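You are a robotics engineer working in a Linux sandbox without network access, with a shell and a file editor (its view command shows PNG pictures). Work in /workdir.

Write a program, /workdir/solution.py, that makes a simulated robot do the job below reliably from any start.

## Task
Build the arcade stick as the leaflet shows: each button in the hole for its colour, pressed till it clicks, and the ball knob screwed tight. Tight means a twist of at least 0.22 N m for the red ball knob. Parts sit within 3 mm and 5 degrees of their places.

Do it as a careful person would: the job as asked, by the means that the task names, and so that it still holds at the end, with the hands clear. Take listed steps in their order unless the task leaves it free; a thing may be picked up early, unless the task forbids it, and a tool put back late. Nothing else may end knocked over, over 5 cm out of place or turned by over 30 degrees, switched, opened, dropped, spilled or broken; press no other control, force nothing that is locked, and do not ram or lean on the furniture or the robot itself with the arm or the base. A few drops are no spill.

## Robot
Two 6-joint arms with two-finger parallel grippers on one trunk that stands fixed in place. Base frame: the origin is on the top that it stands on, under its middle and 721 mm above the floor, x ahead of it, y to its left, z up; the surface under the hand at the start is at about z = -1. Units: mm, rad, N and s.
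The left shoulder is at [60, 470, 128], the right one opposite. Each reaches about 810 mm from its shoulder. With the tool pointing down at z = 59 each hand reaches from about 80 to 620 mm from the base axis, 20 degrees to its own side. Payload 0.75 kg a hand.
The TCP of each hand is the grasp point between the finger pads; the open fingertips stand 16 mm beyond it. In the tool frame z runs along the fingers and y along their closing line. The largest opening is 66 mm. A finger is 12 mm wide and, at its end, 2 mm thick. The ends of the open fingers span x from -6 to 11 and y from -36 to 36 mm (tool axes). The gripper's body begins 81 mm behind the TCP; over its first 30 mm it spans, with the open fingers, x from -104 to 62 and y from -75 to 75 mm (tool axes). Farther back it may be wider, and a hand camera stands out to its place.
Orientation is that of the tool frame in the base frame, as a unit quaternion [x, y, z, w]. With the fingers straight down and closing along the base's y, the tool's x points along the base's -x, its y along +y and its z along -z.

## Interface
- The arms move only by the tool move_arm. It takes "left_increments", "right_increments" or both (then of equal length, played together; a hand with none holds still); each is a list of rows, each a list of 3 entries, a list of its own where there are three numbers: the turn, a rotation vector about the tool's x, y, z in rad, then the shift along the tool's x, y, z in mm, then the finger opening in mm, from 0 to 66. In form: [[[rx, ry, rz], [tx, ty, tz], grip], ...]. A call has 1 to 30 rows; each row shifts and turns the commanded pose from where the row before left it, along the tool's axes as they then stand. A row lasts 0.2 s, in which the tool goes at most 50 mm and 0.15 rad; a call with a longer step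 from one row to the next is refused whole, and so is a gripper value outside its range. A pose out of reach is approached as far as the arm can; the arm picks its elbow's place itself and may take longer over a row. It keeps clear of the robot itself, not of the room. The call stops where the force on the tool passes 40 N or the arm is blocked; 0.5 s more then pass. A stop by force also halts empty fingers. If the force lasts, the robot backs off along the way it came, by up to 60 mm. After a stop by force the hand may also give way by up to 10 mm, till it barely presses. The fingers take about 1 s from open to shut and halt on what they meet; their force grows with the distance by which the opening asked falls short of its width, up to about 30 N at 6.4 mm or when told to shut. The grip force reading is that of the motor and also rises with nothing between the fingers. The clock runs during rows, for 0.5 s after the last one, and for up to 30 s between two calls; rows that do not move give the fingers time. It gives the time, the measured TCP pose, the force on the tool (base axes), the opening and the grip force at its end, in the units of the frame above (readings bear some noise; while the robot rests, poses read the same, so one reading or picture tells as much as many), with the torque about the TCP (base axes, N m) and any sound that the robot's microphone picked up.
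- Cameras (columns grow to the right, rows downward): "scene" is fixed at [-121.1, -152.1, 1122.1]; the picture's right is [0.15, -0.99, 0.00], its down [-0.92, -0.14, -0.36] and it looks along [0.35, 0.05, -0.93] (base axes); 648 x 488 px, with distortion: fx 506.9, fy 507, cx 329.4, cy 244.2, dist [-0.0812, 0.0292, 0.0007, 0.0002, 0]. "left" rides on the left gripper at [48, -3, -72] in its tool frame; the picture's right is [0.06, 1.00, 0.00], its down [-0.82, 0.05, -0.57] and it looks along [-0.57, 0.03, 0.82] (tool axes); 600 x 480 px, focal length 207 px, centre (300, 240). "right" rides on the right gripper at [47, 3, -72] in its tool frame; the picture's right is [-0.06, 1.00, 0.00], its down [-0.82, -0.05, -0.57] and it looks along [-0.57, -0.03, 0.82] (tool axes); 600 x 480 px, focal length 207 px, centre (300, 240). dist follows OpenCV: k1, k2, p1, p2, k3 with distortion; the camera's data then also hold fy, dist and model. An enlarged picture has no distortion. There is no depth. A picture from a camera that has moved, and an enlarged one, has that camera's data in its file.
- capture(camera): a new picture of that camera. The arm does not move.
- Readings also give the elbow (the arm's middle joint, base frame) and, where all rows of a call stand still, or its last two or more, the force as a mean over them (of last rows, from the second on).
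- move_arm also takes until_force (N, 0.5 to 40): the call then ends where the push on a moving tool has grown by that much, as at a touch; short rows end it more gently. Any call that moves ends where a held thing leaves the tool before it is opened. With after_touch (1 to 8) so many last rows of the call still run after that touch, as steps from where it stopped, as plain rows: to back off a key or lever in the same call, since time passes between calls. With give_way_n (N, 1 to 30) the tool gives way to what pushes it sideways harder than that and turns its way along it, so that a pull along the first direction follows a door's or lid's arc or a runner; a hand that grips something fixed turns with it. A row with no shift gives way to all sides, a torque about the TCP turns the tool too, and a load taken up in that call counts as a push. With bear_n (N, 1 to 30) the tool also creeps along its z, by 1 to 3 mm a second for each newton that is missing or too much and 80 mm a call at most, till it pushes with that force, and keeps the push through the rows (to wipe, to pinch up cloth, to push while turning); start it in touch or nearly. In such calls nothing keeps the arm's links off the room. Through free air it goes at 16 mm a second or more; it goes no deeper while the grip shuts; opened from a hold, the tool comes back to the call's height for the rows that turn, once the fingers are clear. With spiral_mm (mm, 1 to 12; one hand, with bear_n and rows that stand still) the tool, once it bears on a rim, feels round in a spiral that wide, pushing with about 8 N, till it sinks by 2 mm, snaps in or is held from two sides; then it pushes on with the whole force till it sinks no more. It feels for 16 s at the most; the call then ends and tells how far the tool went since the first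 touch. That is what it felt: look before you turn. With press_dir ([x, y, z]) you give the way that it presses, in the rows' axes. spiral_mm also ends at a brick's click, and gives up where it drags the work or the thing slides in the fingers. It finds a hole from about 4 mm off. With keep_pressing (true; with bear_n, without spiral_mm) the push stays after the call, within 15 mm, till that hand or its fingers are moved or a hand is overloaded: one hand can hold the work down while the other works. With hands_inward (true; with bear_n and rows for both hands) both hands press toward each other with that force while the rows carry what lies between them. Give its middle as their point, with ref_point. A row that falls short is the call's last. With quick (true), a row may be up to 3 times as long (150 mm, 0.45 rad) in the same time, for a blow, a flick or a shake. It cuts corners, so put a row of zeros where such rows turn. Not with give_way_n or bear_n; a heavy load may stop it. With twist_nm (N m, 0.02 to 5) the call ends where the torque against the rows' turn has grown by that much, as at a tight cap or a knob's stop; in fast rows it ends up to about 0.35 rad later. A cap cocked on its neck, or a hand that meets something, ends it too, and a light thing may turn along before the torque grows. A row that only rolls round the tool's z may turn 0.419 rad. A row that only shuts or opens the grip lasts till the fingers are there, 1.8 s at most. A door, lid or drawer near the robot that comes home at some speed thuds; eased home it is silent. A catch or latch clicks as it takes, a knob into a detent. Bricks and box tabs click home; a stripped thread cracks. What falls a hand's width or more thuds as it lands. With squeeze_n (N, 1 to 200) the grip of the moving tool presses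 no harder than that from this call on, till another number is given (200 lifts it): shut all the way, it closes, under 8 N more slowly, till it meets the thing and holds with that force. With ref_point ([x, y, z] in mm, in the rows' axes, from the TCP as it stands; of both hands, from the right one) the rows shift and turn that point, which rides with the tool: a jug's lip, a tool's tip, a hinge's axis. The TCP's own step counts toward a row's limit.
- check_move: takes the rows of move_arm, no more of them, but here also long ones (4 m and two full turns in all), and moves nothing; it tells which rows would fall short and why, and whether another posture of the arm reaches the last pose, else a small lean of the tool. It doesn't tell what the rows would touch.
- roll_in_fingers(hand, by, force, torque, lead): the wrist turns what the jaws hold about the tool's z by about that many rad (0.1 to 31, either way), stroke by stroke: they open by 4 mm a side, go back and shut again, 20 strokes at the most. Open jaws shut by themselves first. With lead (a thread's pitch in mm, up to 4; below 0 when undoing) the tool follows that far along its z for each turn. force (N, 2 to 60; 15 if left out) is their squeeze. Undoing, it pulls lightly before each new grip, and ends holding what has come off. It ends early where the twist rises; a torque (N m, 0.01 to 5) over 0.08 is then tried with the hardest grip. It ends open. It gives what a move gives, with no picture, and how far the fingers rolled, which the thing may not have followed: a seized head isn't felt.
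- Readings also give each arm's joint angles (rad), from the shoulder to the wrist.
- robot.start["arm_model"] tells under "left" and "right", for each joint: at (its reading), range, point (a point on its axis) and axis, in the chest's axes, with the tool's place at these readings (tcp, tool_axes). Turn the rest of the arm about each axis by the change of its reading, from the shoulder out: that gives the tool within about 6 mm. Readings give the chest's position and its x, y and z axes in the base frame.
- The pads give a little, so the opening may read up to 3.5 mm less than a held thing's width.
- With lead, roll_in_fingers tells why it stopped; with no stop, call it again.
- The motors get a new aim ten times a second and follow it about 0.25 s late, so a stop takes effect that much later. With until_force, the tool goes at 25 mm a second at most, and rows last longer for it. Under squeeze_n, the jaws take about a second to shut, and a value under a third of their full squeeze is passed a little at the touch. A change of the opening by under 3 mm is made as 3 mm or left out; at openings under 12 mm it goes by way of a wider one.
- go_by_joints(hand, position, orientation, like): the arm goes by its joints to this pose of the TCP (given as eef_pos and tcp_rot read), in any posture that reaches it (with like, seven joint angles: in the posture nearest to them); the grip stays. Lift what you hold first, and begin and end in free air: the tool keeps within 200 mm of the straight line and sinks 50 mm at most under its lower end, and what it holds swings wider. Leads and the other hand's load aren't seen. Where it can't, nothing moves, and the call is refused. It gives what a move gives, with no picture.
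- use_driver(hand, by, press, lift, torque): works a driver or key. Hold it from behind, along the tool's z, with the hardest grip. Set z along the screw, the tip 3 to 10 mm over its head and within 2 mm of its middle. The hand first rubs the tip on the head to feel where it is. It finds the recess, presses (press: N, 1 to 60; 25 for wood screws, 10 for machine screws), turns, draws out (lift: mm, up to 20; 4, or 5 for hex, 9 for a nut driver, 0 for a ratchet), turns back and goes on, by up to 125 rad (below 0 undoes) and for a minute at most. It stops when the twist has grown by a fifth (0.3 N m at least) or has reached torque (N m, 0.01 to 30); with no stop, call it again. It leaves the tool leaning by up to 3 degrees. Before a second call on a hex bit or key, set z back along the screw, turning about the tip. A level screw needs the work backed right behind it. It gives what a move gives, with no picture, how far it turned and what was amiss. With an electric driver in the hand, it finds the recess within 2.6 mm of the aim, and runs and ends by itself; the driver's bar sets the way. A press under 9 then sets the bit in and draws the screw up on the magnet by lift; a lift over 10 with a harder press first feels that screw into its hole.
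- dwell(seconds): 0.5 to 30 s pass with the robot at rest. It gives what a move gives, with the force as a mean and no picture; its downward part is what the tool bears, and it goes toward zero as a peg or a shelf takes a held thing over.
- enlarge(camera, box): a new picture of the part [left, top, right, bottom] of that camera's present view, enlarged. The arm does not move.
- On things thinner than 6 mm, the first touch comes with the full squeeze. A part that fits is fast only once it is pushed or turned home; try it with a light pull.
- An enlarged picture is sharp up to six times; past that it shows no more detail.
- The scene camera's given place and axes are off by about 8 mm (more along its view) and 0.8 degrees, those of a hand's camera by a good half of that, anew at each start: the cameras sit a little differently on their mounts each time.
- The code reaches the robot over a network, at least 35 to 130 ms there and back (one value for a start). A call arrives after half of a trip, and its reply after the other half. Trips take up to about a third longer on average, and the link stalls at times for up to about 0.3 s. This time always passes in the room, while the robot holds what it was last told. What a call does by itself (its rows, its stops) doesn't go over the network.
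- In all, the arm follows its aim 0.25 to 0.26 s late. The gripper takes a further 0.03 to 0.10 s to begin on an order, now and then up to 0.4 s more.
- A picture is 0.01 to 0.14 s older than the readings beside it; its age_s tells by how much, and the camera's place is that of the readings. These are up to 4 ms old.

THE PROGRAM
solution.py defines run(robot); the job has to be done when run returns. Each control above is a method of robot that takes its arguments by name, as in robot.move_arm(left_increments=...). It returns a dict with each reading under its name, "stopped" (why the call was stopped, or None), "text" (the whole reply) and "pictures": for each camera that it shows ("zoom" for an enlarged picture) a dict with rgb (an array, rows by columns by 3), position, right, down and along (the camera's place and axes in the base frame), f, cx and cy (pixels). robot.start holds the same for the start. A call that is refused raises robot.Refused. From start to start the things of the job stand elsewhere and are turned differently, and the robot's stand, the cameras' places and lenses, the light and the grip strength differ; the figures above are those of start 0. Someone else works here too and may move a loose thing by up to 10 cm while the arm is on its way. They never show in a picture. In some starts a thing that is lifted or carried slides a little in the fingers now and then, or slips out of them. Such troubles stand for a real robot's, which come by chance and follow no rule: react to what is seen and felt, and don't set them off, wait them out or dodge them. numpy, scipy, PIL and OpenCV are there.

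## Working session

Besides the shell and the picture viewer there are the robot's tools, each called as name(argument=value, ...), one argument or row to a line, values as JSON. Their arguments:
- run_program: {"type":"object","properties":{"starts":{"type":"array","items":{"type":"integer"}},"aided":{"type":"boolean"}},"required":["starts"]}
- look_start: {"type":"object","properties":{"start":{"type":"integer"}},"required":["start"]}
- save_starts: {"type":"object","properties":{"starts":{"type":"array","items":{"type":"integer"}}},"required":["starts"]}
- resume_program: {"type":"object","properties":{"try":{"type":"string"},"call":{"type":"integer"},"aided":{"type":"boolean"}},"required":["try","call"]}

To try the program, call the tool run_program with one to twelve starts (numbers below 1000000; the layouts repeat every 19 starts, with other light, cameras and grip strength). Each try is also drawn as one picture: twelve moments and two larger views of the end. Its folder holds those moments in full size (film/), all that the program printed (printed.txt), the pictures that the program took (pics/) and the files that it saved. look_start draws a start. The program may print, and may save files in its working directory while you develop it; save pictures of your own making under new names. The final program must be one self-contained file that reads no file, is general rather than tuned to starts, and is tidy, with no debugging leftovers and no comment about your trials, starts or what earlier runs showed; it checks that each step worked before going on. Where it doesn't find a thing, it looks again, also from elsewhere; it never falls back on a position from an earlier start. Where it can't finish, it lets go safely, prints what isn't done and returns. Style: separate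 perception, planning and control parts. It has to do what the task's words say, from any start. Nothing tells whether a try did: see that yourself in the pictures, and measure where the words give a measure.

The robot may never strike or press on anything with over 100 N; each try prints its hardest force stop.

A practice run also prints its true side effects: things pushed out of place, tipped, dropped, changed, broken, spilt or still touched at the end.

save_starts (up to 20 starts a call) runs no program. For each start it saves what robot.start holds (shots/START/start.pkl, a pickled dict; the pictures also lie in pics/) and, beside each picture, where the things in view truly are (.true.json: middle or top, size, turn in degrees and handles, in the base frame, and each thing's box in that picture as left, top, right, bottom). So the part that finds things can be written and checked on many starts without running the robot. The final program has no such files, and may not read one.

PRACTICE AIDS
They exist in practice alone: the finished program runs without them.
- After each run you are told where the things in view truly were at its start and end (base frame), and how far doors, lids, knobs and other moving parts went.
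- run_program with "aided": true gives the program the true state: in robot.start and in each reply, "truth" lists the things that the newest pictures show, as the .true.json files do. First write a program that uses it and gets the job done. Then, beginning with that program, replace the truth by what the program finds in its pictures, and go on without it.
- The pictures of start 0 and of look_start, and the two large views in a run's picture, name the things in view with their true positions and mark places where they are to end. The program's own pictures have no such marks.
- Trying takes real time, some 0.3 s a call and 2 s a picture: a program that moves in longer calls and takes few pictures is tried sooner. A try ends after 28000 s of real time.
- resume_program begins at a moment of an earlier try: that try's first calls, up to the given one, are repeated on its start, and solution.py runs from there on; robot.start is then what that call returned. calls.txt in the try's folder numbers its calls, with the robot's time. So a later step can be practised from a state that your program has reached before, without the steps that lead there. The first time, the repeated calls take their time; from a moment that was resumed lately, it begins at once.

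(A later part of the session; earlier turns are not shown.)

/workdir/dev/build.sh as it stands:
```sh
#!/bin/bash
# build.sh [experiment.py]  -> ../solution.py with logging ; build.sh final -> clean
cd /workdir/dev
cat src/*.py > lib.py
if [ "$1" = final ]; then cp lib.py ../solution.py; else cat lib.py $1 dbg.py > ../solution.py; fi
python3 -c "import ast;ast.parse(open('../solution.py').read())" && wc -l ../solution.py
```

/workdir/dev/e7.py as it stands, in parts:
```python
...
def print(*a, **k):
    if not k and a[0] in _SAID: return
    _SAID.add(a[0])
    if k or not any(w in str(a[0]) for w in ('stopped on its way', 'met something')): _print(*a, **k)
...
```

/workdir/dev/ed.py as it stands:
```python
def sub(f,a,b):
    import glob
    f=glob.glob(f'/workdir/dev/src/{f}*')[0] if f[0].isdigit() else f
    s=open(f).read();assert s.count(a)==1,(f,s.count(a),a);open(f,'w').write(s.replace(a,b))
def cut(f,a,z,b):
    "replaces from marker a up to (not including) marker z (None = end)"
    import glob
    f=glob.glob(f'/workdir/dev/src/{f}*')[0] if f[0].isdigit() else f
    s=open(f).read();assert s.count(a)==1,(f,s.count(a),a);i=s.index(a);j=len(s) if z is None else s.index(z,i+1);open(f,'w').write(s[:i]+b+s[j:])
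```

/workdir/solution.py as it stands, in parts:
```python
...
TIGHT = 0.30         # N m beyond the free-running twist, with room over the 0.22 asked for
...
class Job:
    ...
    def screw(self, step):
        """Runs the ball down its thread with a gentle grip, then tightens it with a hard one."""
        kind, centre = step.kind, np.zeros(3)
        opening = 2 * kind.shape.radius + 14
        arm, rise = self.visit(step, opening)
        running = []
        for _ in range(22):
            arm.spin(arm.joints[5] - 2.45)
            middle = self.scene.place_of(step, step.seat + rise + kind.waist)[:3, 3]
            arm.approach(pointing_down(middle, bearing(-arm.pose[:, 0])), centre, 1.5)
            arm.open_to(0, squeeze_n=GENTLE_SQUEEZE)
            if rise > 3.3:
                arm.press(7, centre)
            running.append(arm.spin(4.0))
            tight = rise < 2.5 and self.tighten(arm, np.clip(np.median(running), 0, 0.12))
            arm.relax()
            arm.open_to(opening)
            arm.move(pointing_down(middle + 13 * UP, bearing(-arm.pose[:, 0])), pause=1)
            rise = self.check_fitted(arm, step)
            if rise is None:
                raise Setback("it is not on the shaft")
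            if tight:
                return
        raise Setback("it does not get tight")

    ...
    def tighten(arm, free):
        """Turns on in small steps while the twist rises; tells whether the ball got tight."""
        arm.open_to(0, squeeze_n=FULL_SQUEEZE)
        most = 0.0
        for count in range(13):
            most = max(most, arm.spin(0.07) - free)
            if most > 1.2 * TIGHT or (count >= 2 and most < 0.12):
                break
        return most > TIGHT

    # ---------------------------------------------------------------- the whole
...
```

```bash
cd /workdir/dev && cp -r src src_037 && grep -H ':' ../runs/0{28,29,34,36}_*/printed.txt | cut -c9-130 | uniq -c | head -40; ./build.sh final; cp ../solution.py good_037.py; awk 'length>100' ../solution.py; grep -n -i -E 'truth|debug|start [0-9]|trial|pickle|open\(' ../solution.py; grep -n -A32 '^def plan_visit' ../solution.py; grep -n '#' ../solution.py | grep -v -E '# [=-]{10}' | cut -c1-130
```

```text
      1 029_start0/printed.txt:small white button: it is not where it was seen
      1 029_start13/printed.txt:small black button: it is not where it was seen
      1 029_start23/printed.txt:large yellow button: it is not where it was seen
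      1 029_start27/printed.txt:small white button: it is not where it was seen
      1 034_start100/printed.txt:wrist rest: it is not where it was seen
      1 034_start101/printed.txt:large yellow button: it is not where it was seen
      1 034_start105/printed.txt:wrist rest: it is not where it was seen
      1 034_start106/printed.txt:small black button: it is not where it was seen
      1 034_start107/printed.txt:large blue button: it is not where it was seen
      1 034_start108/printed.txt:large yellow button: it is not where it was seen
      1 034_start109/printed.txt:large yellow button: it is not where it was seen
      1 034_start110/printed.txt:large blue button: the fingers did not close on it
      1 034_start111/printed.txt:small black button: it is not where it was seen
     10 036_start112/printed.txt:wrist rest: it was not found
      1 036_start112/printed.txt:Stopped: gave up on the wrist rest.
      1 036_start112/printed.txt:Not done: wrist rest, dust washer, shaft sleeve, ball knob
      1 036_start114/printed.txt:small white button: it is not where it was seen
      1 036_start115/printed.txt:small black button: it is not where it was seen
      1 036_start122/printed.txt:small white button: it is not where it was seen
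2127 ../solution.py
1266:def plan_visit(arms, scene, step):
1267-    """A grip with which an empty hand gets at a part that has been put on, or None."""
1268-    touch = scene.place_of(step, step.seat + step.kind.shape.height - step.kind.tips)
1269-    leans = LEANS[:1] if step.kind.role == "ball" else LEANS
1270-    for bend, lean, arm in itertools.product(BENDS, leans, arms):
1271-        hold = hold_for(step.kind, lean)
1272-        heading = place_heading(arm, scene, step.kind, touch, hold, HOVER, bend)
1273-        if heading is not None:
1274-            return Grip(arm, heading, lean)
1275-    return None
1276-
1277-
1278-def free_spot(arms, scene, item):
1279-    """A bare place on the plate for putting an item down within reach of the arms."""
1280-    things = KDTree(np.vstack(obstacles(scene, item)[1:] + scene.openings())[:, :2])
1281-    shape = item.kind.shape
1282-    spine = np.outer(np.linspace(-1, 1, 7), (shape.hull()[:, 0].max() - shape.radius, 0, 0))
1283-
1284-    def cost(spot):
1285-        room = things.query(carry(spot, spine)[:, :2])[0].min() - shape.radius
1286-        stretch = max(norm(spot[:2, 3] - arm.chain.shoulder[:2]) for arm in arms)
1287-        return max(stretch, 500) / 40 + 30 * np.exp(-room / 8)
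1288-
1289-    places = itertools.product(np.arange(-115, 116, 10), np.arange(-72, 73, 8), (0, np.pi / 2))
1290-    return min((scene.case @ frame(np.multiply((u, v, 0), scene.scale), turn * UP)
1291-                for u, v, turn in places), key=cost)
1292-
1293-
1294-def looking_at(arm, target, distance, heading, lean=0.0, ahead=0.12):
1295-    """A tool pose whose camera sees the target at an angle ahead of the tool's axis, or None."""
1296-    tool = pointing_down((0, 0, 0), heading, lean)
1297-    tool = tool @ frame(-arm.mount[:3, 3] - distance * np.array([-np.sin(ahead), 0, np.cos(ahead)]))
1298-    axis = unit(np.cross(target - arm.chain.shoulder, UP))
21:# Geometry
149:# Models of the kit and of the hand
151:# The kit is drawn here at its nominal size; its true size is measured at each start.
170:# One finger in the tool frame, y counted outward from its pad, as its camera sees it.
289:            # The hand shades the top face, so the bore stands in for the upper rim.
358:# Colours are in linear light, in units of the plate's grey. The tint is a mix of the channels
359:# that is higher on the part than round it; the rule tells the part's pixels.
380:    side: str           # the arm on whose board it comes
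381:    waist: float        # where the pads take it
382:    tips: float         # where the fingertips then are
383:    stand: float = 0.0  # how high it is held over its board
439:# Perception
443:TUMBLED = 0.12  # a part that tilts more than this does not stand on its foot
462:        self.floor = -np.inf  # nothing shows below this height
531:    # A wide search on a coloured part goes by hue, so as not to end on an edge of its shading.
717:    sure: bool = True  # false for a tumbled part that has been seen from one side only
1043:# Planning
1046:HOVER = 32.0            # a hand looks at a part from this far over its grip
1047:OFFER = 26.0            # and at a held part's place from this far over the entry
1048:CARRY_CLEARANCE = 16.0  # room left under a travelling hand or its load
1050:BENDS = (0.85, 0.7, 0.62)  # of the elbow: a straighter arm moves in jerks; the last is the least
1051:STANDING = (0, 0.15, -0.15, 0.3, -0.3)                    # slants at which a part settles upright
1052:LYING = (1.45, -1.45, 1.2, -1.2, 1.7, -1.7, 1.95, -1.95)  # and on its side
1053:LOOKOUT = 150.0         # a hand that looks round stays over this height
1332:# Control
1346:    STIFFNESS = np.array([300.0, 250.0, 540.0, 130.0, 130.0, 60.0])  # N m per rad
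1347:    MARGIN = np.array([1.5, 5, 4, 0, 0, 0]) / 1000                # doubt of the bands' edges
1348:    TOUCH = 9.0                                                   # N, well over the friction
1579:# The job
1582:GENTLE_SQUEEZE = 14  # N; the pads slip on the ball well before it is tight
1584:TIGHT = 0.30         # N m beyond the free-running twist, with room over the 0.22 asked for
1586:VIEWPOINTS = [(310, 0), (260, 0.6), (350, -0.4)]  # distance and turn; each vain search changes it
1950:                # Pushes skew a part in the fingers; on the plate it stands up straight again.
```

run_program(
  starts=[200,201,202,203,204,205,206,207,208,209,210,211],
)

```text
start 200: the program ran to its end; ended at 1014 s after 862 calls; force stops 0; side effects: none; picture: runs/038_start200/film.png
truly, at the start (base frame, mm): arcade stick case middle [338.0, 29.0, 42.0], turned -57.0 degrees; wrist rest middle [384.0, 337.0, 11.0], turned -81.0 degrees; dust washer middle [318.0, 275.0, 12.0], turned -81.0 degrees; shaft sleeve middle [309.0, 330.0, 19.0], turned -81.0 degrees; small white button middle [225.0, 286.0, 20.0], turned -81.0 degrees; small black button middle [210.0, 381.0, 20.0], turned -81.0 degrees; small black button middle [233.0, 239.0, 20.0], turned -81.0 degrees; small white button middle [217.0, 334.0, 20.0], turned -81.0 degrees; large red button middle [384.0, -336.0, 20.0], turned -81.0 degrees; large yellow button middle [295.0, -221.0, 20.0], turned -81.0 degrees; large blue button middle [442.0, -262.0, 20.0], turned -81.0 degrees; large green button middle [315.0, -347.0, 20.0], turned -81.0 degrees; large blue button middle [363.0, -210.0, 20.0], turned -81.0 degrees; large green button middle [432.0, -198.0, 20.0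], turned -81.0 degrees; large red button middle [305.0, -284.0, 20.0], turned -81.0 degrees; large yellow button middle [374.0, -273.0, 20.0], turned -81.0 degrees
truly, at the end (base frame, mm): arcade stick case middle [338.0, 29.0, 42.0], turned -57.0 degrees; wrist rest middle [298.0, -50.0, 51.0], turned -57.0 degrees; dust washer middle [288.0, 106.0, 45.0], turned -62.0 degrees; shaft sleeve middle [289.0, 107.0, 62.0], turned -80.0 degrees; small white button middle [394.0, 79.0, 40.0], turned -31.0 degrees; small black button middle [437.0, 12.0, 40.0], turned -121.0 degrees; small black button middle [416.0, 46.0, 40.0], turned -40.0 degrees; small white button middle [459.0, -22.0, 40.0], turned -80.0 degrees; large red button middle [340.0, 52.0, 40.0], turned -103.0 degrees; large yellow button middle [373.0, 23.0, 40.0], turned -171.0 degrees; large blue button middle [303.0, 28.0, 40.0], turned -134.0 degrees; large green button middle [336.0, -1.0, 40.0], turned -157.0 degrees; large blue button middle [396.0, -12.0, 40.0], turned -36.0 degrees; large green button middle [413.0, -51.0, 40.0], turned -37.0 degrees; large red button middle [359.0, -36.0, 40.0], turned -161.0 degrees; large yellow button middle [376.0, -74.0, 40.0], turned -171.0 degrees
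The arcade stick is built.

start 201: the program ran to its end; ended at 884 s after 729 calls; force stops 0; side effects: none; picture: runs/038_start201/film.png
truly, at the start (base frame, mm): arcade stick case middle [224.0, 53.0, 41.0], turned -89.0 degrees; wrist rest middle [395.0, 308.0, 11.0], turned -110.0 degrees; dust washer middle [309.0, 287.0, 12.0], turned -110.0 degrees; shaft sleeve middle [327.0, 338.0, 18.0], turned -110.0 degrees; small white button middle [235.0, 341.0, 19.0], turned -110.0 degrees; small black button middle [267.0, 429.0, 19.0], turned -110.0 degrees; small black button middle [219.0, 297.0, 19.0], turned -110.0 degrees; small white button middle [251.0, 385.0, 19.0], turned -110.0 degrees; large red button middle [133.0, -290.0, 19.0], turned -103.0 degrees; large yellow button middle [91.0, -156.0, 19.0], turned -103.0 degrees; large blue button middle [215.0, -248.0, 19.0], turned -103.0 degrees; large green button middle [64.0, -274.0, 19.0], turned -103.0 degrees; large blue button middle [160.0, -173.0, 19.0], turned -103.0 degrees; large green button middle [229.0, -189.0, 19.0], turned -103.0 degrees; large red button middle [77.0, -215.0, 19.0], turned -103.0 degrees; large yellow button middle [146.0, -231.0, 19.0], turned -103.0 degrees
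truly, at the end (base frame, mm): arcade stick case middle [223.0, 54.0, 41.0], turned -89.0 degrees; wrist rest middle [151.0, 7.0, 50.0], turned -89.0 degrees; dust washer middle [221.0, 144.0, 44.0], turned -58.0 degrees; shaft sleeve middle [222.0, 144.0, 61.0], turned -106.0 degrees; small white button middle [295.0, 67.0, 39.0], turned -113.0 degrees; small black button middle [297.0, -11.0, 39.0], turned -119.0 degrees; small black button middle [296.0, 28.0, 39.0], turned -95.0 degrees; small white button middle [298.0, -50.0, 39.0], turned -131.0 degrees; large red button middle [207.0, -11.0, 39.0], turned -49.0 degrees; large yellow button middle [249.0, 31.0, 39.0], turned -17.0 degrees; large blue button middle [194.0, 71.0, 39.0], turned 168.0 degrees; large green button middle [206.0, 30.0, 39.0], turned -58.0 degrees; large blue button middle [251.0, -10.0, 39.0], turned -58.0 degrees; large green button middle [246.0, -51.0, 39.0], turned -87.0 degrees; large red button middle [237.0, 72.0, 39.0], turned 175.0 degrees; large yellow button middle [203.0, -53.0, 39.0], turned -144.0 degrees
small black button: it is not where it was seen
The arcade stick is built.

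start 202: the program ran to its end; ended at 984 s after 797 calls; force stops 0; side effects: none; picture: runs/038_start202/film.png
truly, at the start (base frame, mm): arcade stick case middle [280.0, -25.0, 40.0], turned -80.0 degrees; wrist rest middle [397.0, 300.0, 10.0], turned -89.0 degrees; dust washer middle [325.0, 251.0, 11.0], turned -89.0 degrees; shaft sleeve middle [324.0, 304.0, 17.0], turned -89.0 degrees; small white button middle [238.0, 275.0, 19.0], turned -89.0 degrees; small black button middle [236.0, 367.0, 19.0], turned -89.0 degrees; small black button middle [239.0, 228.0, 19.0], turned -89.0 degrees; small white button middle [237.0, 321.0, 19.0], turned -89.0 degrees; large red button middle [312.0, -360.0, 19.0], turned -90.0 degrees; large yellow button middle [242.0, -246.0, 19.0], turned -90.0 degrees; large blue button middle [382.0, -303.0, 19.0], turned -90.0 degrees; large green button middle [242.0, -360.0, 19.0], turned -90.0 degrees; large blue button middle [312.0, -246.0, 19.0], turned -90.0 degrees; large green button middle [382.0, -246.0, 19.0], turned -90.0 degrees; large red button middle [242.0, -303.0, 19.0], turned -90.0 degrees; large yellow button middle [312.0, -303.0, 19.0], turned -90.0 degrees
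truly, at the end (base frame, mm): arcade stick case middle [280.0, -25.0, 40.0], turned -80.0 degrees; wrist rest middle [214.0, -80.0, 49.0], turned -80.0 degrees; dust washer middle [265.0, 63.0, 43.0], turned -102.0 degrees; shaft sleeve middle [265.0, 62.0, 60.0], turned -87.0 degrees; small white button middle [348.0, -2.0, 38.0], turned -70.0 degrees; small black button middle [361.0, -78.0, 38.0], turned -110.0 degrees; small black button middle [355.0, -40.0, 38.0], turned -53.0 degrees; small white button middle [368.0, -116.0, 38.0], turned -110.0 degrees; large red button middle [273.0, -91.0, 38.0], turned -12.0 degrees; large yellow button middle [308.0, -44.0, 38.0], turned -69.0 degrees; large blue button middle [248.0, -13.0, 38.0], turned -119.0 degrees; large green button middle [267.0, -51.0, 38.0], turned -5.0 degrees; large blue button middle [315.0, -84.0, 38.0], turned -66.0 degrees; large green button middle [316.0, -125.0, 38.0], turned -63.0 degrees; large red button middle [290.0, -6.0, 38.0], turned -140.0 degrees; large yellow button middle [274.0, -132.0, 38.0], turned -108.0 degrees
The arcade stick is built.

start 203: the program ran to its end; ended at 1030 s after 818 calls; force stops 0; side effects: none; picture: runs/038_start203/film.png
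truly, at the start (base frame, mm): arcade stick case middle [287.0, -3.0, 35.0], turned -87.0 degrees; wrist rest middle [354.0, 302.0, 7.0], turned -90.0 degrees; dust washer middle [284.0, 255.0, 8.0], turned -90.0 degrees; shaft sleeve middle [284.0, 306.0, 14.0], turned -90.0 degrees; small white button middle [200.0, 278.0, 15.0], turned -90.0 degrees; small black button middle [200.0, 367.0, 15.0], turned -90.0 degrees; small black button middle [201.0, 233.0, 15.0], turned -90.0 degrees; small white button middle [200.0, 323.0, 15.0], turned -90.0 degrees; large red button middle [329.0, -350.0, 15.0], turned -86.0 degrees; large yellow button middle [241.0, -243.0, 15.0], turned -86.0 degrees; large blue button middle [404.0, -287.0, 15.0], turned -86.0 degrees; large green button middle [250.0, -356.0, 15.0], turned -86.0 degrees; large blue button middle [320.0, -237.0, 15.0], turned -86.0 degrees; large green button middle [399.0, -231.0, 15.0], turned -86.0 degrees; large red button middle [246.0, -299.0, 15.0], turned -86.0 degrees; large yellow button middle [325.0, -293.0, 15.0], turned -86.0 degrees
truly, at the end (base frame, mm): arcade stick case middle [287.0, -3.0, 35.0], turned -87.0 degrees; wrist rest middle [219.0, -48.0, 44.0], turned -87.0 degrees; dust washer middle [282.0, 83.0, 39.0], turned -104.0 degrees; shaft sleeve middle [282.0, 83.0, 54.0], turned -80.0 degrees; small white button middle [355.0, 12.0, 34.0], turned -80.0 degrees; small black button middle [359.0, -62.0, 34.0], turned -93.0 degrees; small black button middle [357.0, -25.0, 34.0], turned -120.0 degrees; small white button middle [361.0, -99.0, 34.0], turned -115.0 degrees; large red button middle [274.0, -65.0, 34.0], turned -16.0 degrees; large yellow button middle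 [312.0, -24.0, 34.0], turned -78.0 degrees; large blue button middle [258.0, 12.0, 34.0], turned -165.0 degrees; large green button middle [272.0, -26.0, 34.0], turned -13.0 degrees; large blue button middle [315.0, -63.0, 34.0], turned -60.0 degrees; large green button middle [311.0, -102.0, 34.0], turned -66.0 degrees; large red button middle [299.0, 15.0, 34.0], turned -65.0 degrees; large yellow button middle [270.0, -104.0, 34.0], turned -110.0 degrees
The arcade stick is built.

start 204: the program ran to its end; ended at 981 s after 799 calls; force stops 0; side effects: none; picture: runs/038_start204/film.png
truly, at the start (base frame, mm): arcade stick case middle [348.0, -17.0, 43.0], turned -80.0 degrees; wrist rest middle [375.0, 304.0, 11.0], turned -77.0 degrees; dust washer middle [309.0, 235.0, 12.0], turned -77.0 degrees; shaft sleeve middle [296.0, 292.0, 18.0], turned -77.0 degrees; small white button middle [211.0, 241.0, 20.0], turned -77.0 degrees; small black button middle [188.0, 340.0, 20.0], turned -77.0 degrees; small black button middle [222.0, 192.0, 20.0], turned -77.0 degrees; small white button middle [200.0, 290.0, 20.0], turned -77.0 degrees; large red button middle [388.0, -394.0, 20.0], turned -83.0 degrees; large yellow button middle [295.0, -283.0, 20.0], turned -83.0 degrees; large blue button middle [460.0, -325.0, 20.0], turned -83.0 degrees; large green button middle [309.0, -403.0, 20.0], turned -83.0 degrees; large blue button middle [374.0, -274.0, 20.0], turned -83.0 degrees; large green button middle [453.0, -265.0, 20.0], turned -83.0 degrees; large red button middle [302.0, -343.0, 20.0], turned -83.0 degrees; large yellow button middle [381.0, -334.0, 20.0], turned -83.0 degrees
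truly, at the end (base frame, mm): arcade stick case middle [348.0, -17.0, 43.0], turned -80.0 degrees; wrist rest middle [277.0, -78.0, 53.0], turned -80.0 degrees; dust washer middle [331.0, 78.0, 46.0], turned -10.0 degrees; shaft sleeve middle [330.0, 79.0, 64.0], turned -56.0 degrees; small white button middle [422.0, 9.0, 41.0], turned -73.0 degrees; small black button middle [437.0, -74.0, 41.0], turned -87.0 degrees; small black button middle [430.0, -32.0, 41.0], turned -72.0 degrees; small white button middle [445.0, -115.0, 41.0], turned -64.0 degrees; large red button middle [341.0, -89.0, 41.0], turned 178.0 degrees; large yellow button middle [379.0, -37.0, 41.0], turned -17.0 degrees; large blue button middle [313.0, -4.0, 41.0], turned -139.0 degrees; large green button middle [333.0, -45.0, 41.0], turned -149.0 degrees; large blue button middle [387.0, -81.0, 41.0], turned -55.0 degrees; large green button middle [389.0, -126.0, 41.0], turned -52.0 degrees; large red button middle [359.0, 4.0, 41.0], turned -121.0 degrees; large yellow button middle [343.0, -134.0, 41.0], turned -96.0 degrees
small white button: it is not where it was seen
The arcade stick is built.

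start 205: the program ran to its end; ended at 893 s after 772 calls; force stops 0; side effects: none; picture: runs/038_start205/film.png
truly, at the start (base frame, mm): arcade stick case middle [257.0, -11.0, 37.0], turned -92.0 degrees; wrist rest middle [347.0, 291.0, 8.0], turned -83.0 degrees; dust washer middle [284.0, 236.0, 9.0], turned -83.0 degrees; shaft sleeve middle [277.0, 287.0, 15.0], turned -83.0 degrees; small white button middle [198.0, 249.0, 16.0], turned -83.0 degrees; small black button middle [187.0, 337.0, 16.0], turned -83.0 degrees; small black button middle [204.0, 205.0, 16.0], turned -83.0 degrees; small white button middle [192.0, 293.0, 16.0], turned -83.0 degrees; large red button middle [314.0, -380.0, 17.0], turned -83.0 degrees; large yellow button middle [227.0, -268.0, 17.0], turned -83.0 degrees; large blue button middle [380.0, -311.0, 17.0], turned -83.0 degrees; large green button middle [241.0, -389.0, 17.0], turned -83.0 degrees; large blue button middle [300.0, -260.0, 17.0], turned -83.0 degrees; large green button middle [373.0, -251.0, 17.0], turned -83.0 degrees; large red button middle [234.0, -329.0, 17.0], turned -83.0 degrees; large yellow button middle [307.0, -320.0, 17.0], turned -83.0 degrees
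truly, at the end (base frame, mm): arcade stick case middle [257.0, -11.0, 37.0], turned -92.0 degrees; wrist rest middle [184.0, -50.0, 45.0], turned -92.0 degrees; dust washer middle [260.0, 75.0, 40.0], turned -101.0 degrees; shaft sleeve middle [260.0, 74.0, 56.0], turned -80.0 degrees; small white button middle [326.0, -2.0, 35.0], turned -79.0 degrees; small black button middle [323.0, -76.0, 35.0], turned -103.0 degrees; small black button middle [324.0, -39.0, 35.0], turned -54.0 degrees; small white button middle [322.0, -113.0, 35.0], turned -105.0 degrees; large red button middle [238.0, -72.0, 35.0], turned -25.0 degrees; large yellow button middle [280.0, -34.0, 35.0], turned -88.0 degrees; large blue button middle [229.0, 7.0, 35.0], turned -106.0 degrees; large green button middle [239.0, -33.0, 35.0], turned 13.0 degrees; large blue button middle [279.0, -73.0, 35.0], turned -57.0 degrees; large green button middle [272.0, -112.0, 35.0], turned -68.0 degrees; large red button middle [270.0, 5.0, 35.0], turned -60.0 degrees; red ball knob middle [260.0, 74.0, 85.0], turned -77.0 degrees
The arcade stick is built.

start 206: the program ran to its end; ended at 930 s after 731 calls; force stops 0; side effects: none; picture: runs/038_start206/film.png
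truly, at the start (base frame, mm): arcade stick case middle [274.0, -11.0, 38.0], turned -64.0 degrees; wrist rest middle [289.0, 339.0, 10.0], turned -55.0 degrees; dust washer middle [259.0, 260.0, 11.0], turned -55.0 degrees; shaft sleeve middle [229.0, 302.0, 16.0], turned -55.0 degrees; small white button middle [175.0, 231.0, 18.0], turned -55.0 degrees; small black button middle [123.0, 305.0, 18.0], turned -55.0 degrees; small black button middle [201.0, 194.0, 18.0], turned -55.0 degrees; small white button middle [149.0, 268.0, 18.0], turned -55.0 degrees; large red button middle [360.0, -358.0, 19.0], turned -76.0 degrees; large yellow button middle [258.0, -258.0, 19.0], turned -76.0 degrees; large blue button middle [417.0, -281.0, 19.0], turned -76.0 degrees; large green button middle [288.0, -376.0, 19.0], turned -76.0 degrees; large blue button middle [330.0, -240.0, 19.0], turned -76.0 degrees; large green button middle [402.0, -222.0, 19.0], turned -76.0 degrees; large red button middle [273.0, -317.0, 19.0], turned -76.0 degrees; large yellow button middle [345.0, -299.0, 19.0], turned -76.0 degrees
truly, at the end (base frame, mm): arcade stick case middle [274.0, -10.0, 38.0], turned -64.0 degrees; wrist rest middle [229.0, -79.0, 47.0], turned -64.0 degrees; dust washer middle [236.0, 67.0, 42.0], turned -46.0 degrees; shaft sleeve middle [236.0, 67.0, 58.0], turned -45.0 degrees; small white button middle [381.0, -71.0, 37.0], turned -57.0 degrees; small black button middle [365.0, -37.0, 37.0], turned -28.0 degrees; small black button middle [348.0, -3.0, 37.0], turned -9.0 degrees; small white button middle [332.0, 30.0, 37.0], turned -56.0 degrees; large red button middle [286.0, -73.0, 37.0], turned -167.0 degrees; large yellow button middle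 [306.0, -20.0, 37.0], turned -28.0 degrees; large blue button middle [241.0, -7.0, 37.0], turned -137.0 degrees; large green button middle [269.0, -38.0, 37.0], turned -154.0 degrees; large blue button middle [323.0, -55.0, 37.0], turned -30.0 degrees; large green button middle [336.0, -93.0, 37.0], turned -35.0 degrees; large red button middle [279.0, 11.0, 37.0], turned -32.0 degrees; large yellow button middle [299.0, -111.0, 37.0], turned -72.0 degrees
The arcade stick is built.

start 207: the program ran to its end; ended at 916 s after 754 calls; force stops 0; side effects: none; picture: runs/038_start207/film.png
truly, at the start (base frame, mm): arcade stick case middle [268.0, 23.0, 43.0], turned -72.0 degrees; wrist rest middle [306.0, 296.0, 15.0], turned -78.0 degrees; dust washer middle [248.0, 237.0, 15.0], turned -78.0 degrees; shaft sleeve middle [238.0, 286.0, 21.0], turned -78.0 degrees; small white button middle [162.0, 243.0, 22.0], turned -78.0 degrees; small black button middle [144.0, 330.0, 22.0], turned -78.0 degrees; small black button middle [171.0, 199.0, 22.0], turned -78.0 degrees; small white button middle [153.0, 286.0, 22.0], turned -78.0 degrees; large red button middle [340.0, -374.0, 22.0], turned -78.0 degrees; large yellow button middle [245.0, -265.0, 22.0], turned -78.0 degrees; large blue button middle [395.0, -297.0, 22.0], turned -78.0 degrees; large green button middle [272.0, -389.0, 22.0], turned -78.0 degrees; large blue button middle [313.0, -250.0, 22.0], turned -78.0 degrees; large green button middle [382.0, -235.0, 22.0], turned -78.0 degrees; large red button middle [258.0, -327.0, 22.0], turned -78.0 degrees; large yellow button middle [327.0, -312.0, 22.0], turned -78.0 degrees
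truly, at the end (base frame, mm): arcade stick case middle [268.0, 23.0, 43.0], turned -72.0 degrees; wrist rest middle [214.0, -38.0, 51.0], turned -72.0 degrees; dust washer middle [242.0, 104.0, 46.0], turned -70.0 degrees; shaft sleeve middle [242.0, 104.0, 62.0], turned -67.0 degrees; small white button middle [330.0, 55.0, 41.0], turned 21.0 degrees; small black button middle [352.0, -16.0, 41.0], turned -69.0 degrees; small black button middle [341.0, 19.0, 41.0], turned -60.0 degrees; small white button middle [363.0, -51.0, 41.0], turned -130.0 degrees; large red button middle [271.0, -40.0, 41.0], turned -2.0 degrees; large yellow button middle [297.0, 9.0, 41.0], turned -52.0 degrees; large blue button middle [236.0, 30.0, 41.0], turned -145.0 degrees; large green button middle [259.0, -3.0, 41.0], turned -150.0 degrees; large blue button middle [309.0, -28.0, 41.0], turned -36.0 degrees; large green button middle [316.0, -66.0, 41.0], turned -46.0 degrees; large red button middle [275.0, 43.0, 41.0], turned -42.0 degrees; large yellow button middle [277.0, -79.0, 41.0], turned -86.0 degrees
The arcade stick is built.

start 208: the program ran to its end; ended at 900 s after 728 calls; force stops 0; side effects: none; picture: runs/038_start208/film.png
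truly, at the start (base frame, mm): arcade stick case middle [213.0, -23.0, 40.0], turned -95.0 degrees; wrist rest middle [254.0, 273.0, 11.0], turned -77.0 degrees; dust washer middle [196.0, 210.0, 12.0], turned -77.0 degrees; shaft sleeve middle [184.0, 261.0, 17.0], turned -77.0 degrees; small white button middle [107.0, 214.0, 19.0], turned -77.0 degrees; small black button middle [86.0, 303.0, 19.0], turned -77.0 degrees; small black button middle [117.0, 170.0, 19.0], turned -77.0 degrees; small white button middle [96.0, 259.0, 19.0], turned -77.0 degrees; large red button middle [305.0, -392.0, 19.0], turned -77.0 degrees; large yellow button middle [207.0, -295.0, 19.0], turned -77.0 degrees; large blue button middle [363.0, -318.0, 19.0], turned -77.0 degrees; large green button middle [234.0, -409.0, 19.0], turned -77.0 degrees; large blue button middle [278.0, -278.0, 19.0], turned -77.0 degrees; large green button middle [349.0, -261.0, 19.0], turned -77.0 degrees; large red button middle [220.0, -352.0, 19.0], turned -77.0 degrees; large yellow button middle [291.0, -335.0, 19.0], turned -77.0 degrees
truly, at the end (base frame, mm): arcade stick case middle [213.0, -23.0, 40.0], turned -95.0 degrees; wrist rest middle [137.0, -60.0, 49.0], turned -94.0 degrees; dust washer middle [219.0, 64.0, 43.0], turned -21.0 degrees; shaft sleeve middle [219.0, 64.0, 59.0], turned -63.0 degrees; small white button middle [275.0, -131.0, 38.0], turned -28.0 degrees; small black button middle [278.0, -93.0, 38.0], turned 18.0 degrees; small black button middle [281.0, -55.0, 38.0], turned -84.0 degrees; small white button middle [284.0, -17.0, 38.0], turned -63.0 degrees; large red button middle [191.0, -84.0, 38.0], turned -104.0 degrees; large yellow button middle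 [236.0, -48.0, 38.0], turned -59.0 degrees; large blue button middle [186.0, -4.0, 38.0], turned -120.0 degrees; large green button middle [194.0, -44.0, 38.0], turned -144.0 degrees; large blue button middle [232.0, -88.0, 38.0], turned -61.0 degrees; large green button middle [223.0, -127.0, 38.0], turned -67.0 degrees; large red button middle [227.0, -7.0, 38.0], turned -53.0 degrees; large yellow button middle [182.0, -124.0, 38.0], turned -106.0 degrees
The arcade stick is built.

start 209: the program ran to its end; ended at 858 s after 719 calls; force stops 0; side effects: none; picture: runs/038_start209/film.png
truly, at the start (base frame, mm): arcade stick case middle [302.0, 5.0, 43.0], turned -71.0 degrees; wrist rest middle [321.0, 312.0, 14.0], turned -79.0 degrees; dust washer middle [260.0, 252.0, 15.0], turned -79.0 degrees; shaft sleeve middle [250.0, 304.0, 21.0], turned -79.0 degrees; small white button middle [172.0, 260.0, 22.0], turned -79.0 degrees; small black button middle [154.0, 350.0, 22.0], turned -79.0 degrees; small black button middle [180.0, 216.0, 22.0], turned -79.0 degrees; small white button middle [163.0, 305.0, 22.0], turned -79.0 degrees; large red button middle [344.0, -356.0, 22.0], turned -79.0 degrees; large yellow button middle [250.0, -251.0, 22.0], turned -79.0 degrees; large blue button middle [404.0, -283.0, 22.0], turned -79.0 degrees; large green button middle [273.0, -370.0, 22.0], turned -79.0 degrees; large blue button middle [321.0, -237.0, 22.0], turned -79.0 degrees; large green button middle [392.0, -223.0, 22.0], turned -79.0 degrees; large red button middle [261.0, -310.0, 22.0], turned -79.0 degrees; large yellow button middle [333.0, -296.0, 22.0], turned -79.0 degrees
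truly, at the end (base frame, mm): arcade stick case middle [236.0, 38.0, 43.0], turned -71.0 degrees; wrist rest middle [181.0, -26.0, 52.0], turned -71.0 degrees; dust washer middle [208.0, 121.0, 46.0], turned -79.0 degrees; shaft sleeve middle [208.0, 121.0, 62.0], turned -78.0 degrees; small white button middle [299.0, 71.0, 41.0], turned -46.0 degrees; small black button middle [323.0, -1.0, 41.0], turned -79.0 degrees; small black button middle [311.0, 35.0, 41.0], turned -22.0 degrees; small white button middle [335.0, -37.0, 41.0], turned -102.0 degrees; large red button middle [240.0, -27.0, 41.0], turned -3.0 degrees; large yellow button middle [267.0, 24.0, 41.0], turned -52.0 degrees; large blue button middle [204.0, 45.0, 41.0], turned -102.0 degrees; large green button middle [227.0, 11.0, 41.0], turned -165.0 degrees; large blue button middle [280.0, -14.0, 41.0], turned -46.0 degrees; large green button middle [287.0, -53.0, 41.0], turned -44.0 degrees; large red button middle [243.0, 58.0, 41.0], turned -115.0 degrees; large yellow button middle [247.0, -67.0, 41.0], turned -86.0 degrees
The arcade stick is built.

start 210: the program ran to its end; ended at 994 s after 817 calls; force stops 0; side effects: none; picture: runs/038_start210/film.png
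truly, at the start (base frame, mm): arcade stick case middle [258.0, -9.0, 39.0], turned -100.0 degrees; wrist rest middle [308.0, 283.0, 11.0], turned -80.0 degrees; dust washer middle [247.0, 225.0, 12.0], turned -80.0 degrees; shaft sleeve middle [238.0, 276.0, 17.0], turned -80.0 degrees; small white button middle [160.0, 234.0, 19.0], turned -80.0 degrees; small black button middle [144.0, 323.0, 19.0], turned -80.0 degrees; small black button middle [168.0, 190.0, 19.0], turned -80.0 degrees; small white button middle [152.0, 279.0, 19.0], turned -80.0 degrees; large red button middle [309.0, -379.0, 19.0], turned -83.0 degrees; large yellow button middle [223.0, -266.0, 19.0], turned -83.0 degrees; large blue button middle [373.0, -309.0, 19.0], turned -83.0 degrees; large green button middle [238.0, -388.0, 19.0], turned -83.0 degrees; large blue button middle [294.0, -257.0, 19.0], turned -83.0 degrees; large green button middle [366.0, -248.0, 19.0], turned -83.0 degrees; large red button middle [230.0, -327.0, 19.0], turned -83.0 degrees; large yellow button middle [302.0, -318.0, 19.0], turned -83.0 degrees
truly, at the end (base frame, mm): arcade stick case middle [258.0, -8.0, 39.0], turned -100.0 degrees; wrist rest middle [180.0, -37.0, 48.0], turned -100.0 degrees; dust washer middle [273.0, 77.0, 42.0], turned -98.0 degrees; shaft sleeve middle [273.0, 77.0, 58.0], turned -65.0 degrees; small white button middle [328.0, -10.0, 38.0], turned -84.0 degrees; small black button middle [315.0, -84.0, 38.0], turned -89.0 degrees; small black button middle [321.0, -47.0, 38.0], turned -124.0 degrees; small white button middle [308.0, -121.0, 38.0], turned -120.0 degrees; large red button middle [230.0, -66.0, 38.0], turned -34.0 degrees; large yellow button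 middle [278.0, -35.0, 38.0], turned -83.0 degrees; large blue button middle [233.0, 13.0, 38.0], turned -177.0 degrees; large green button middle [237.0, -28.0, 38.0], turned 3.0 degrees; large blue button middle [271.0, -74.0, 38.0], turned -72.0 degrees; large green button middle [258.0, -112.0, 38.0], turned -78.0 degrees; large red button middle [274.0, 6.0, 38.0], turned -76.0 degrees; large yellow button middle [217.0, -104.0, 38.0], turned -118.0 degrees
The arcade stick is built.

start 211: the program ran to its end; ended at 863 s after 724 calls; force stops 0; side effects: none; picture: runs/038_start211/film.png
truly, at the start (base frame, mm): arcade stick case middle [262.0, -1.0, 38.0], turned -53.0 degrees; wrist rest middle [289.0, 299.0, 9.0], turned -79.0 degrees; dust washer middle [228.0, 240.0, 10.0], turned -79.0 degrees; shaft sleeve middle [219.0, 290.0, 16.0], turned -79.0 degrees; small white button middle [141.0, 248.0, 18.0], turned -79.0 degrees; small black button middle [125.0, 337.0, 18.0], turned -79.0 degrees; small black button middle [149.0, 204.0, 18.0], turned -79.0 degrees; small white button middle [133.0, 292.0, 18.0], turned -79.0 degrees; large red button middle [309.0, -365.0, 18.0], turned -80.0 degrees; large yellow button middle [214.0, -262.0, 18.0], turned -80.0 degrees; large blue button middle [371.0, -293.0, 18.0], turned -80.0 degrees; large green button middle [236.0, -378.0, 18.0], turned -80.0 degrees; large blue button middle [287.0, -249.0, 18.0], turned -80.0 degrees; large green button middle [360.0, -235.0, 18.0], turned -80.0 degrees; large red button middle [225.0, -320.0, 18.0], turned -80.0 degrees; large yellow button middle [298.0, -307.0, 18.0], turned -80.0 degrees
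truly, at the end (base frame, mm): arcade stick case middle [262.0, -1.0, 38.0], turned -53.0 degrees; wrist rest middle [231.0, -77.0, 47.0], turned -53.0 degrees; dust washer middle [210.0, 68.0, 41.0], turned -55.0 degrees; shaft sleeve middle [210.0, 68.0, 57.0], turned -69.0 degrees; small white button middle [310.0, 50.0, 36.0], turned -26.0 degrees; small black button middle [356.0, -9.0, 36.0], turned -41.0 degrees; small black button middle [333.0, 20.0, 36.0], turned -86.0 degrees; small white button middle [379.0, -39.0, 36.0], turned -39.0 degrees; large red button middle [286.0, -60.0, 36.0], turned -154.0 degrees; large yellow button middle [295.0, -4.0, 36.0], turned -29.0 degrees; large blue button middle [230.0, -4.0, 36.0], turned -128.0 degrees; large green button middle [263.0, -29.0, 36.0], turned -130.0 degrees; large blue button middle [319.0, -35.0, 36.0], turned -24.0 degrees; large green button middle [338.0, -70.0, 36.0], turned -21.0 degrees; large red button middle [262.0, 20.0, 36.0], turned -135.0 degrees; large yellow button middle [306.0, -95.0, 36.0], turned -76.0 degrees
The arcade stick is built.
```

```bash
cd /workdir/runs && ls 038_start209 038_start209/film; ls 038_start209/pics | head -30 | tr '\n' ' '; tail -5 038_start209/calls.txt; python3 - <<'E'
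import cv2,glob,os,numpy as np
ims=[]
for d in sorted(glob.glob('038_*')):
    f=sorted(glob.glob(d+'/pics/*.png'),key=lambda f:int(os.path.basename(f).split('_')[0]))
    im=cv2.imread(d+'/film.png');print(im.shape,end=' ')
E
```

```text
038_start209:
calls.txt
film
film.png
pics
printed.txt
solution.py

038_start209/film:
00_0s.png
01_40s.png
02_78s.png
03_102s.png
04_144s.png
05_201s.png
06_282s.png
07_388s.png
08_533s.png
09_628s.png
10_734s.png
11_858s.png
000_left.json 000_left.png 000_right.json 000_right.png 000_scene.json 000_scene.png 007_zoom.json 007_zoom.png 009_zoom.json 009_zoom.png 011_zoom.json 011_zoom.png 012_right.json 012_right.png 015_right.json 015_right.png 017_right.json 017_right.png 020_right.json 020_right.png 022_right.json 022_right.png 024_right.json 024_right.png 027_right.json 027_right.png 029_right.json 029_right.png 034_zoom.json 034_zoom.png 715 850.1 s move_arm
716 850.1 s enlarge
717 851.4 s move_arm
718 856.6 s move_arm
719 857.6 s move_arm
(1000, 1280, 3) (1000, 1280, 3) (1000, 1280, 3) (1000, 1280, 3) (1000, 1280, 3) (1000, 1280, 3) (1000, 1280, 3) (1000, 1280, 3) (1000, 1280, 3) (1000, 1280, 3) (1000, 1280, 3) (1000, 1280, 3) 
```

View /workdir/runs/038_start209/film.png

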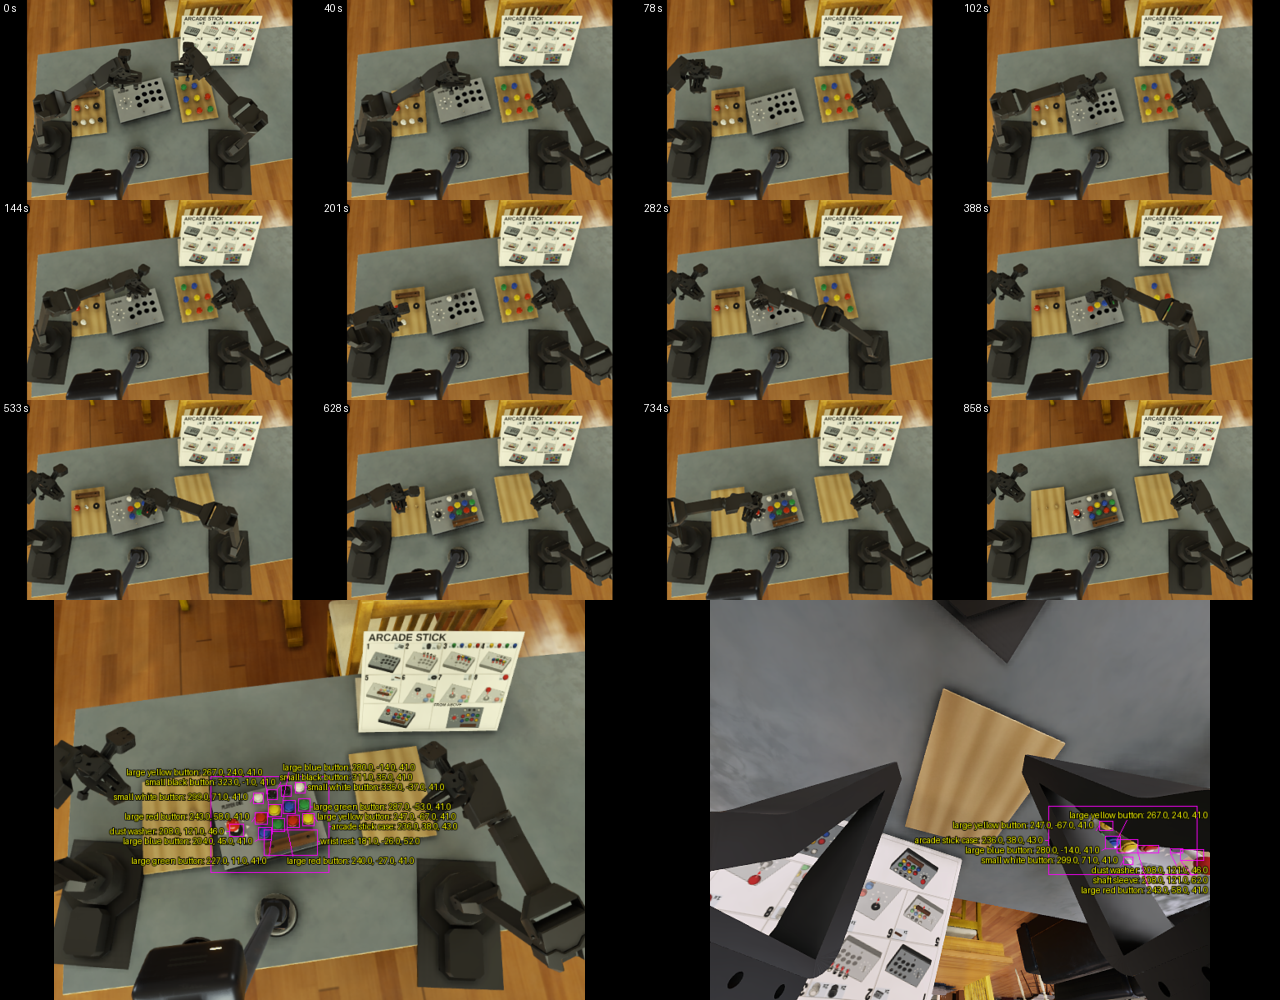

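```bash
cd /workdir/dev && python3 - <<'E'
from ed import *
sub('50','''            tight = rise < 2.5 and self.tighten(arm, np.clip(np.median(running), 0, 0.12))
''','''            twist = self.tighten(arm, np.clip(np.median(running), 0, 0.12)) if rise < 2.5 else 0
''')
sub('50','''            if tight:
                return
''','''            if twist > TIGHT:
                print(f"{kind.name}: tightened with {twist:.2f} N m")
                return
''')
sub('50','''while the twist rises; tells whether the ball got tight."""''','''while the twist rises; gives its peak beyond the free twist."""''')
sub('50','        return most > TIGHT\n','        return most\n')
E
./build.sh final; awk 'length>100' ../solution.py; diff good_037.py ../solution.py; cp ../solution.py good_039.py; cat > ends.py <<'E'
import cv2,glob,os,sys,numpy as np
ims=[]
for d in sorted(glob.glob(f'/workdir/runs/{sys.argv[1]}_*')):
    im=cv2.imread(sorted(glob.glob(d+'/film/*.png'))[-1]);b,g,r=np.moveaxis(im.astype(float),2,0)
    m=cv2.GaussianBlur(np.float32((b>1.6*r)&(b>1.3*g)&(b>70)),None,18)*cv2.GaussianBlur(np.float32((g>1.5*r)&(g>1.4*b)&(g>60)),None,18)
    y,x=np.unravel_index(m.argmax(),m.shape)
    c=cv2.resize(cv2.getRectSubPix(im,(170,136),(float(x-10),float(y))),(350,280),interpolation=cv2.INTER_CUBIC)
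    cv2.putText(c,d.split('start')[1],(3,14),0,.5,(0,255,255),1,cv2.LINE_AA);ims.append(c)
cv2.imwrite(sys.argv[2],np.vstack([np.hstack(ims[i:i+4]) for i in range(0,12,4)]))
E
python3 ends.py 038 t.png
```

```text
2128 ../solution.py
2034c2034
<             tight = rise < 2.5 and self.tighten(arm, np.clip(np.median(running), 0, 0.12))
---
>             twist = self.tighten(arm, np.clip(np.median(running), 0, 0.12)) if rise < 2.5 else 0
2041c2041,2042
<             if tight:
---
>             if twist > TIGHT:
>                 print(f"{kind.name}: tightened with {twist:.2f} N m")
2047c2048
<         """Turns on in small steps while the twist rises; tells whether the ball got tight."""
---
>         """Turns on in small steps while the twist rises; gives its peak beyond the free twist."""
2054c2055
<         return most > TIGHT
---
>         return most
```

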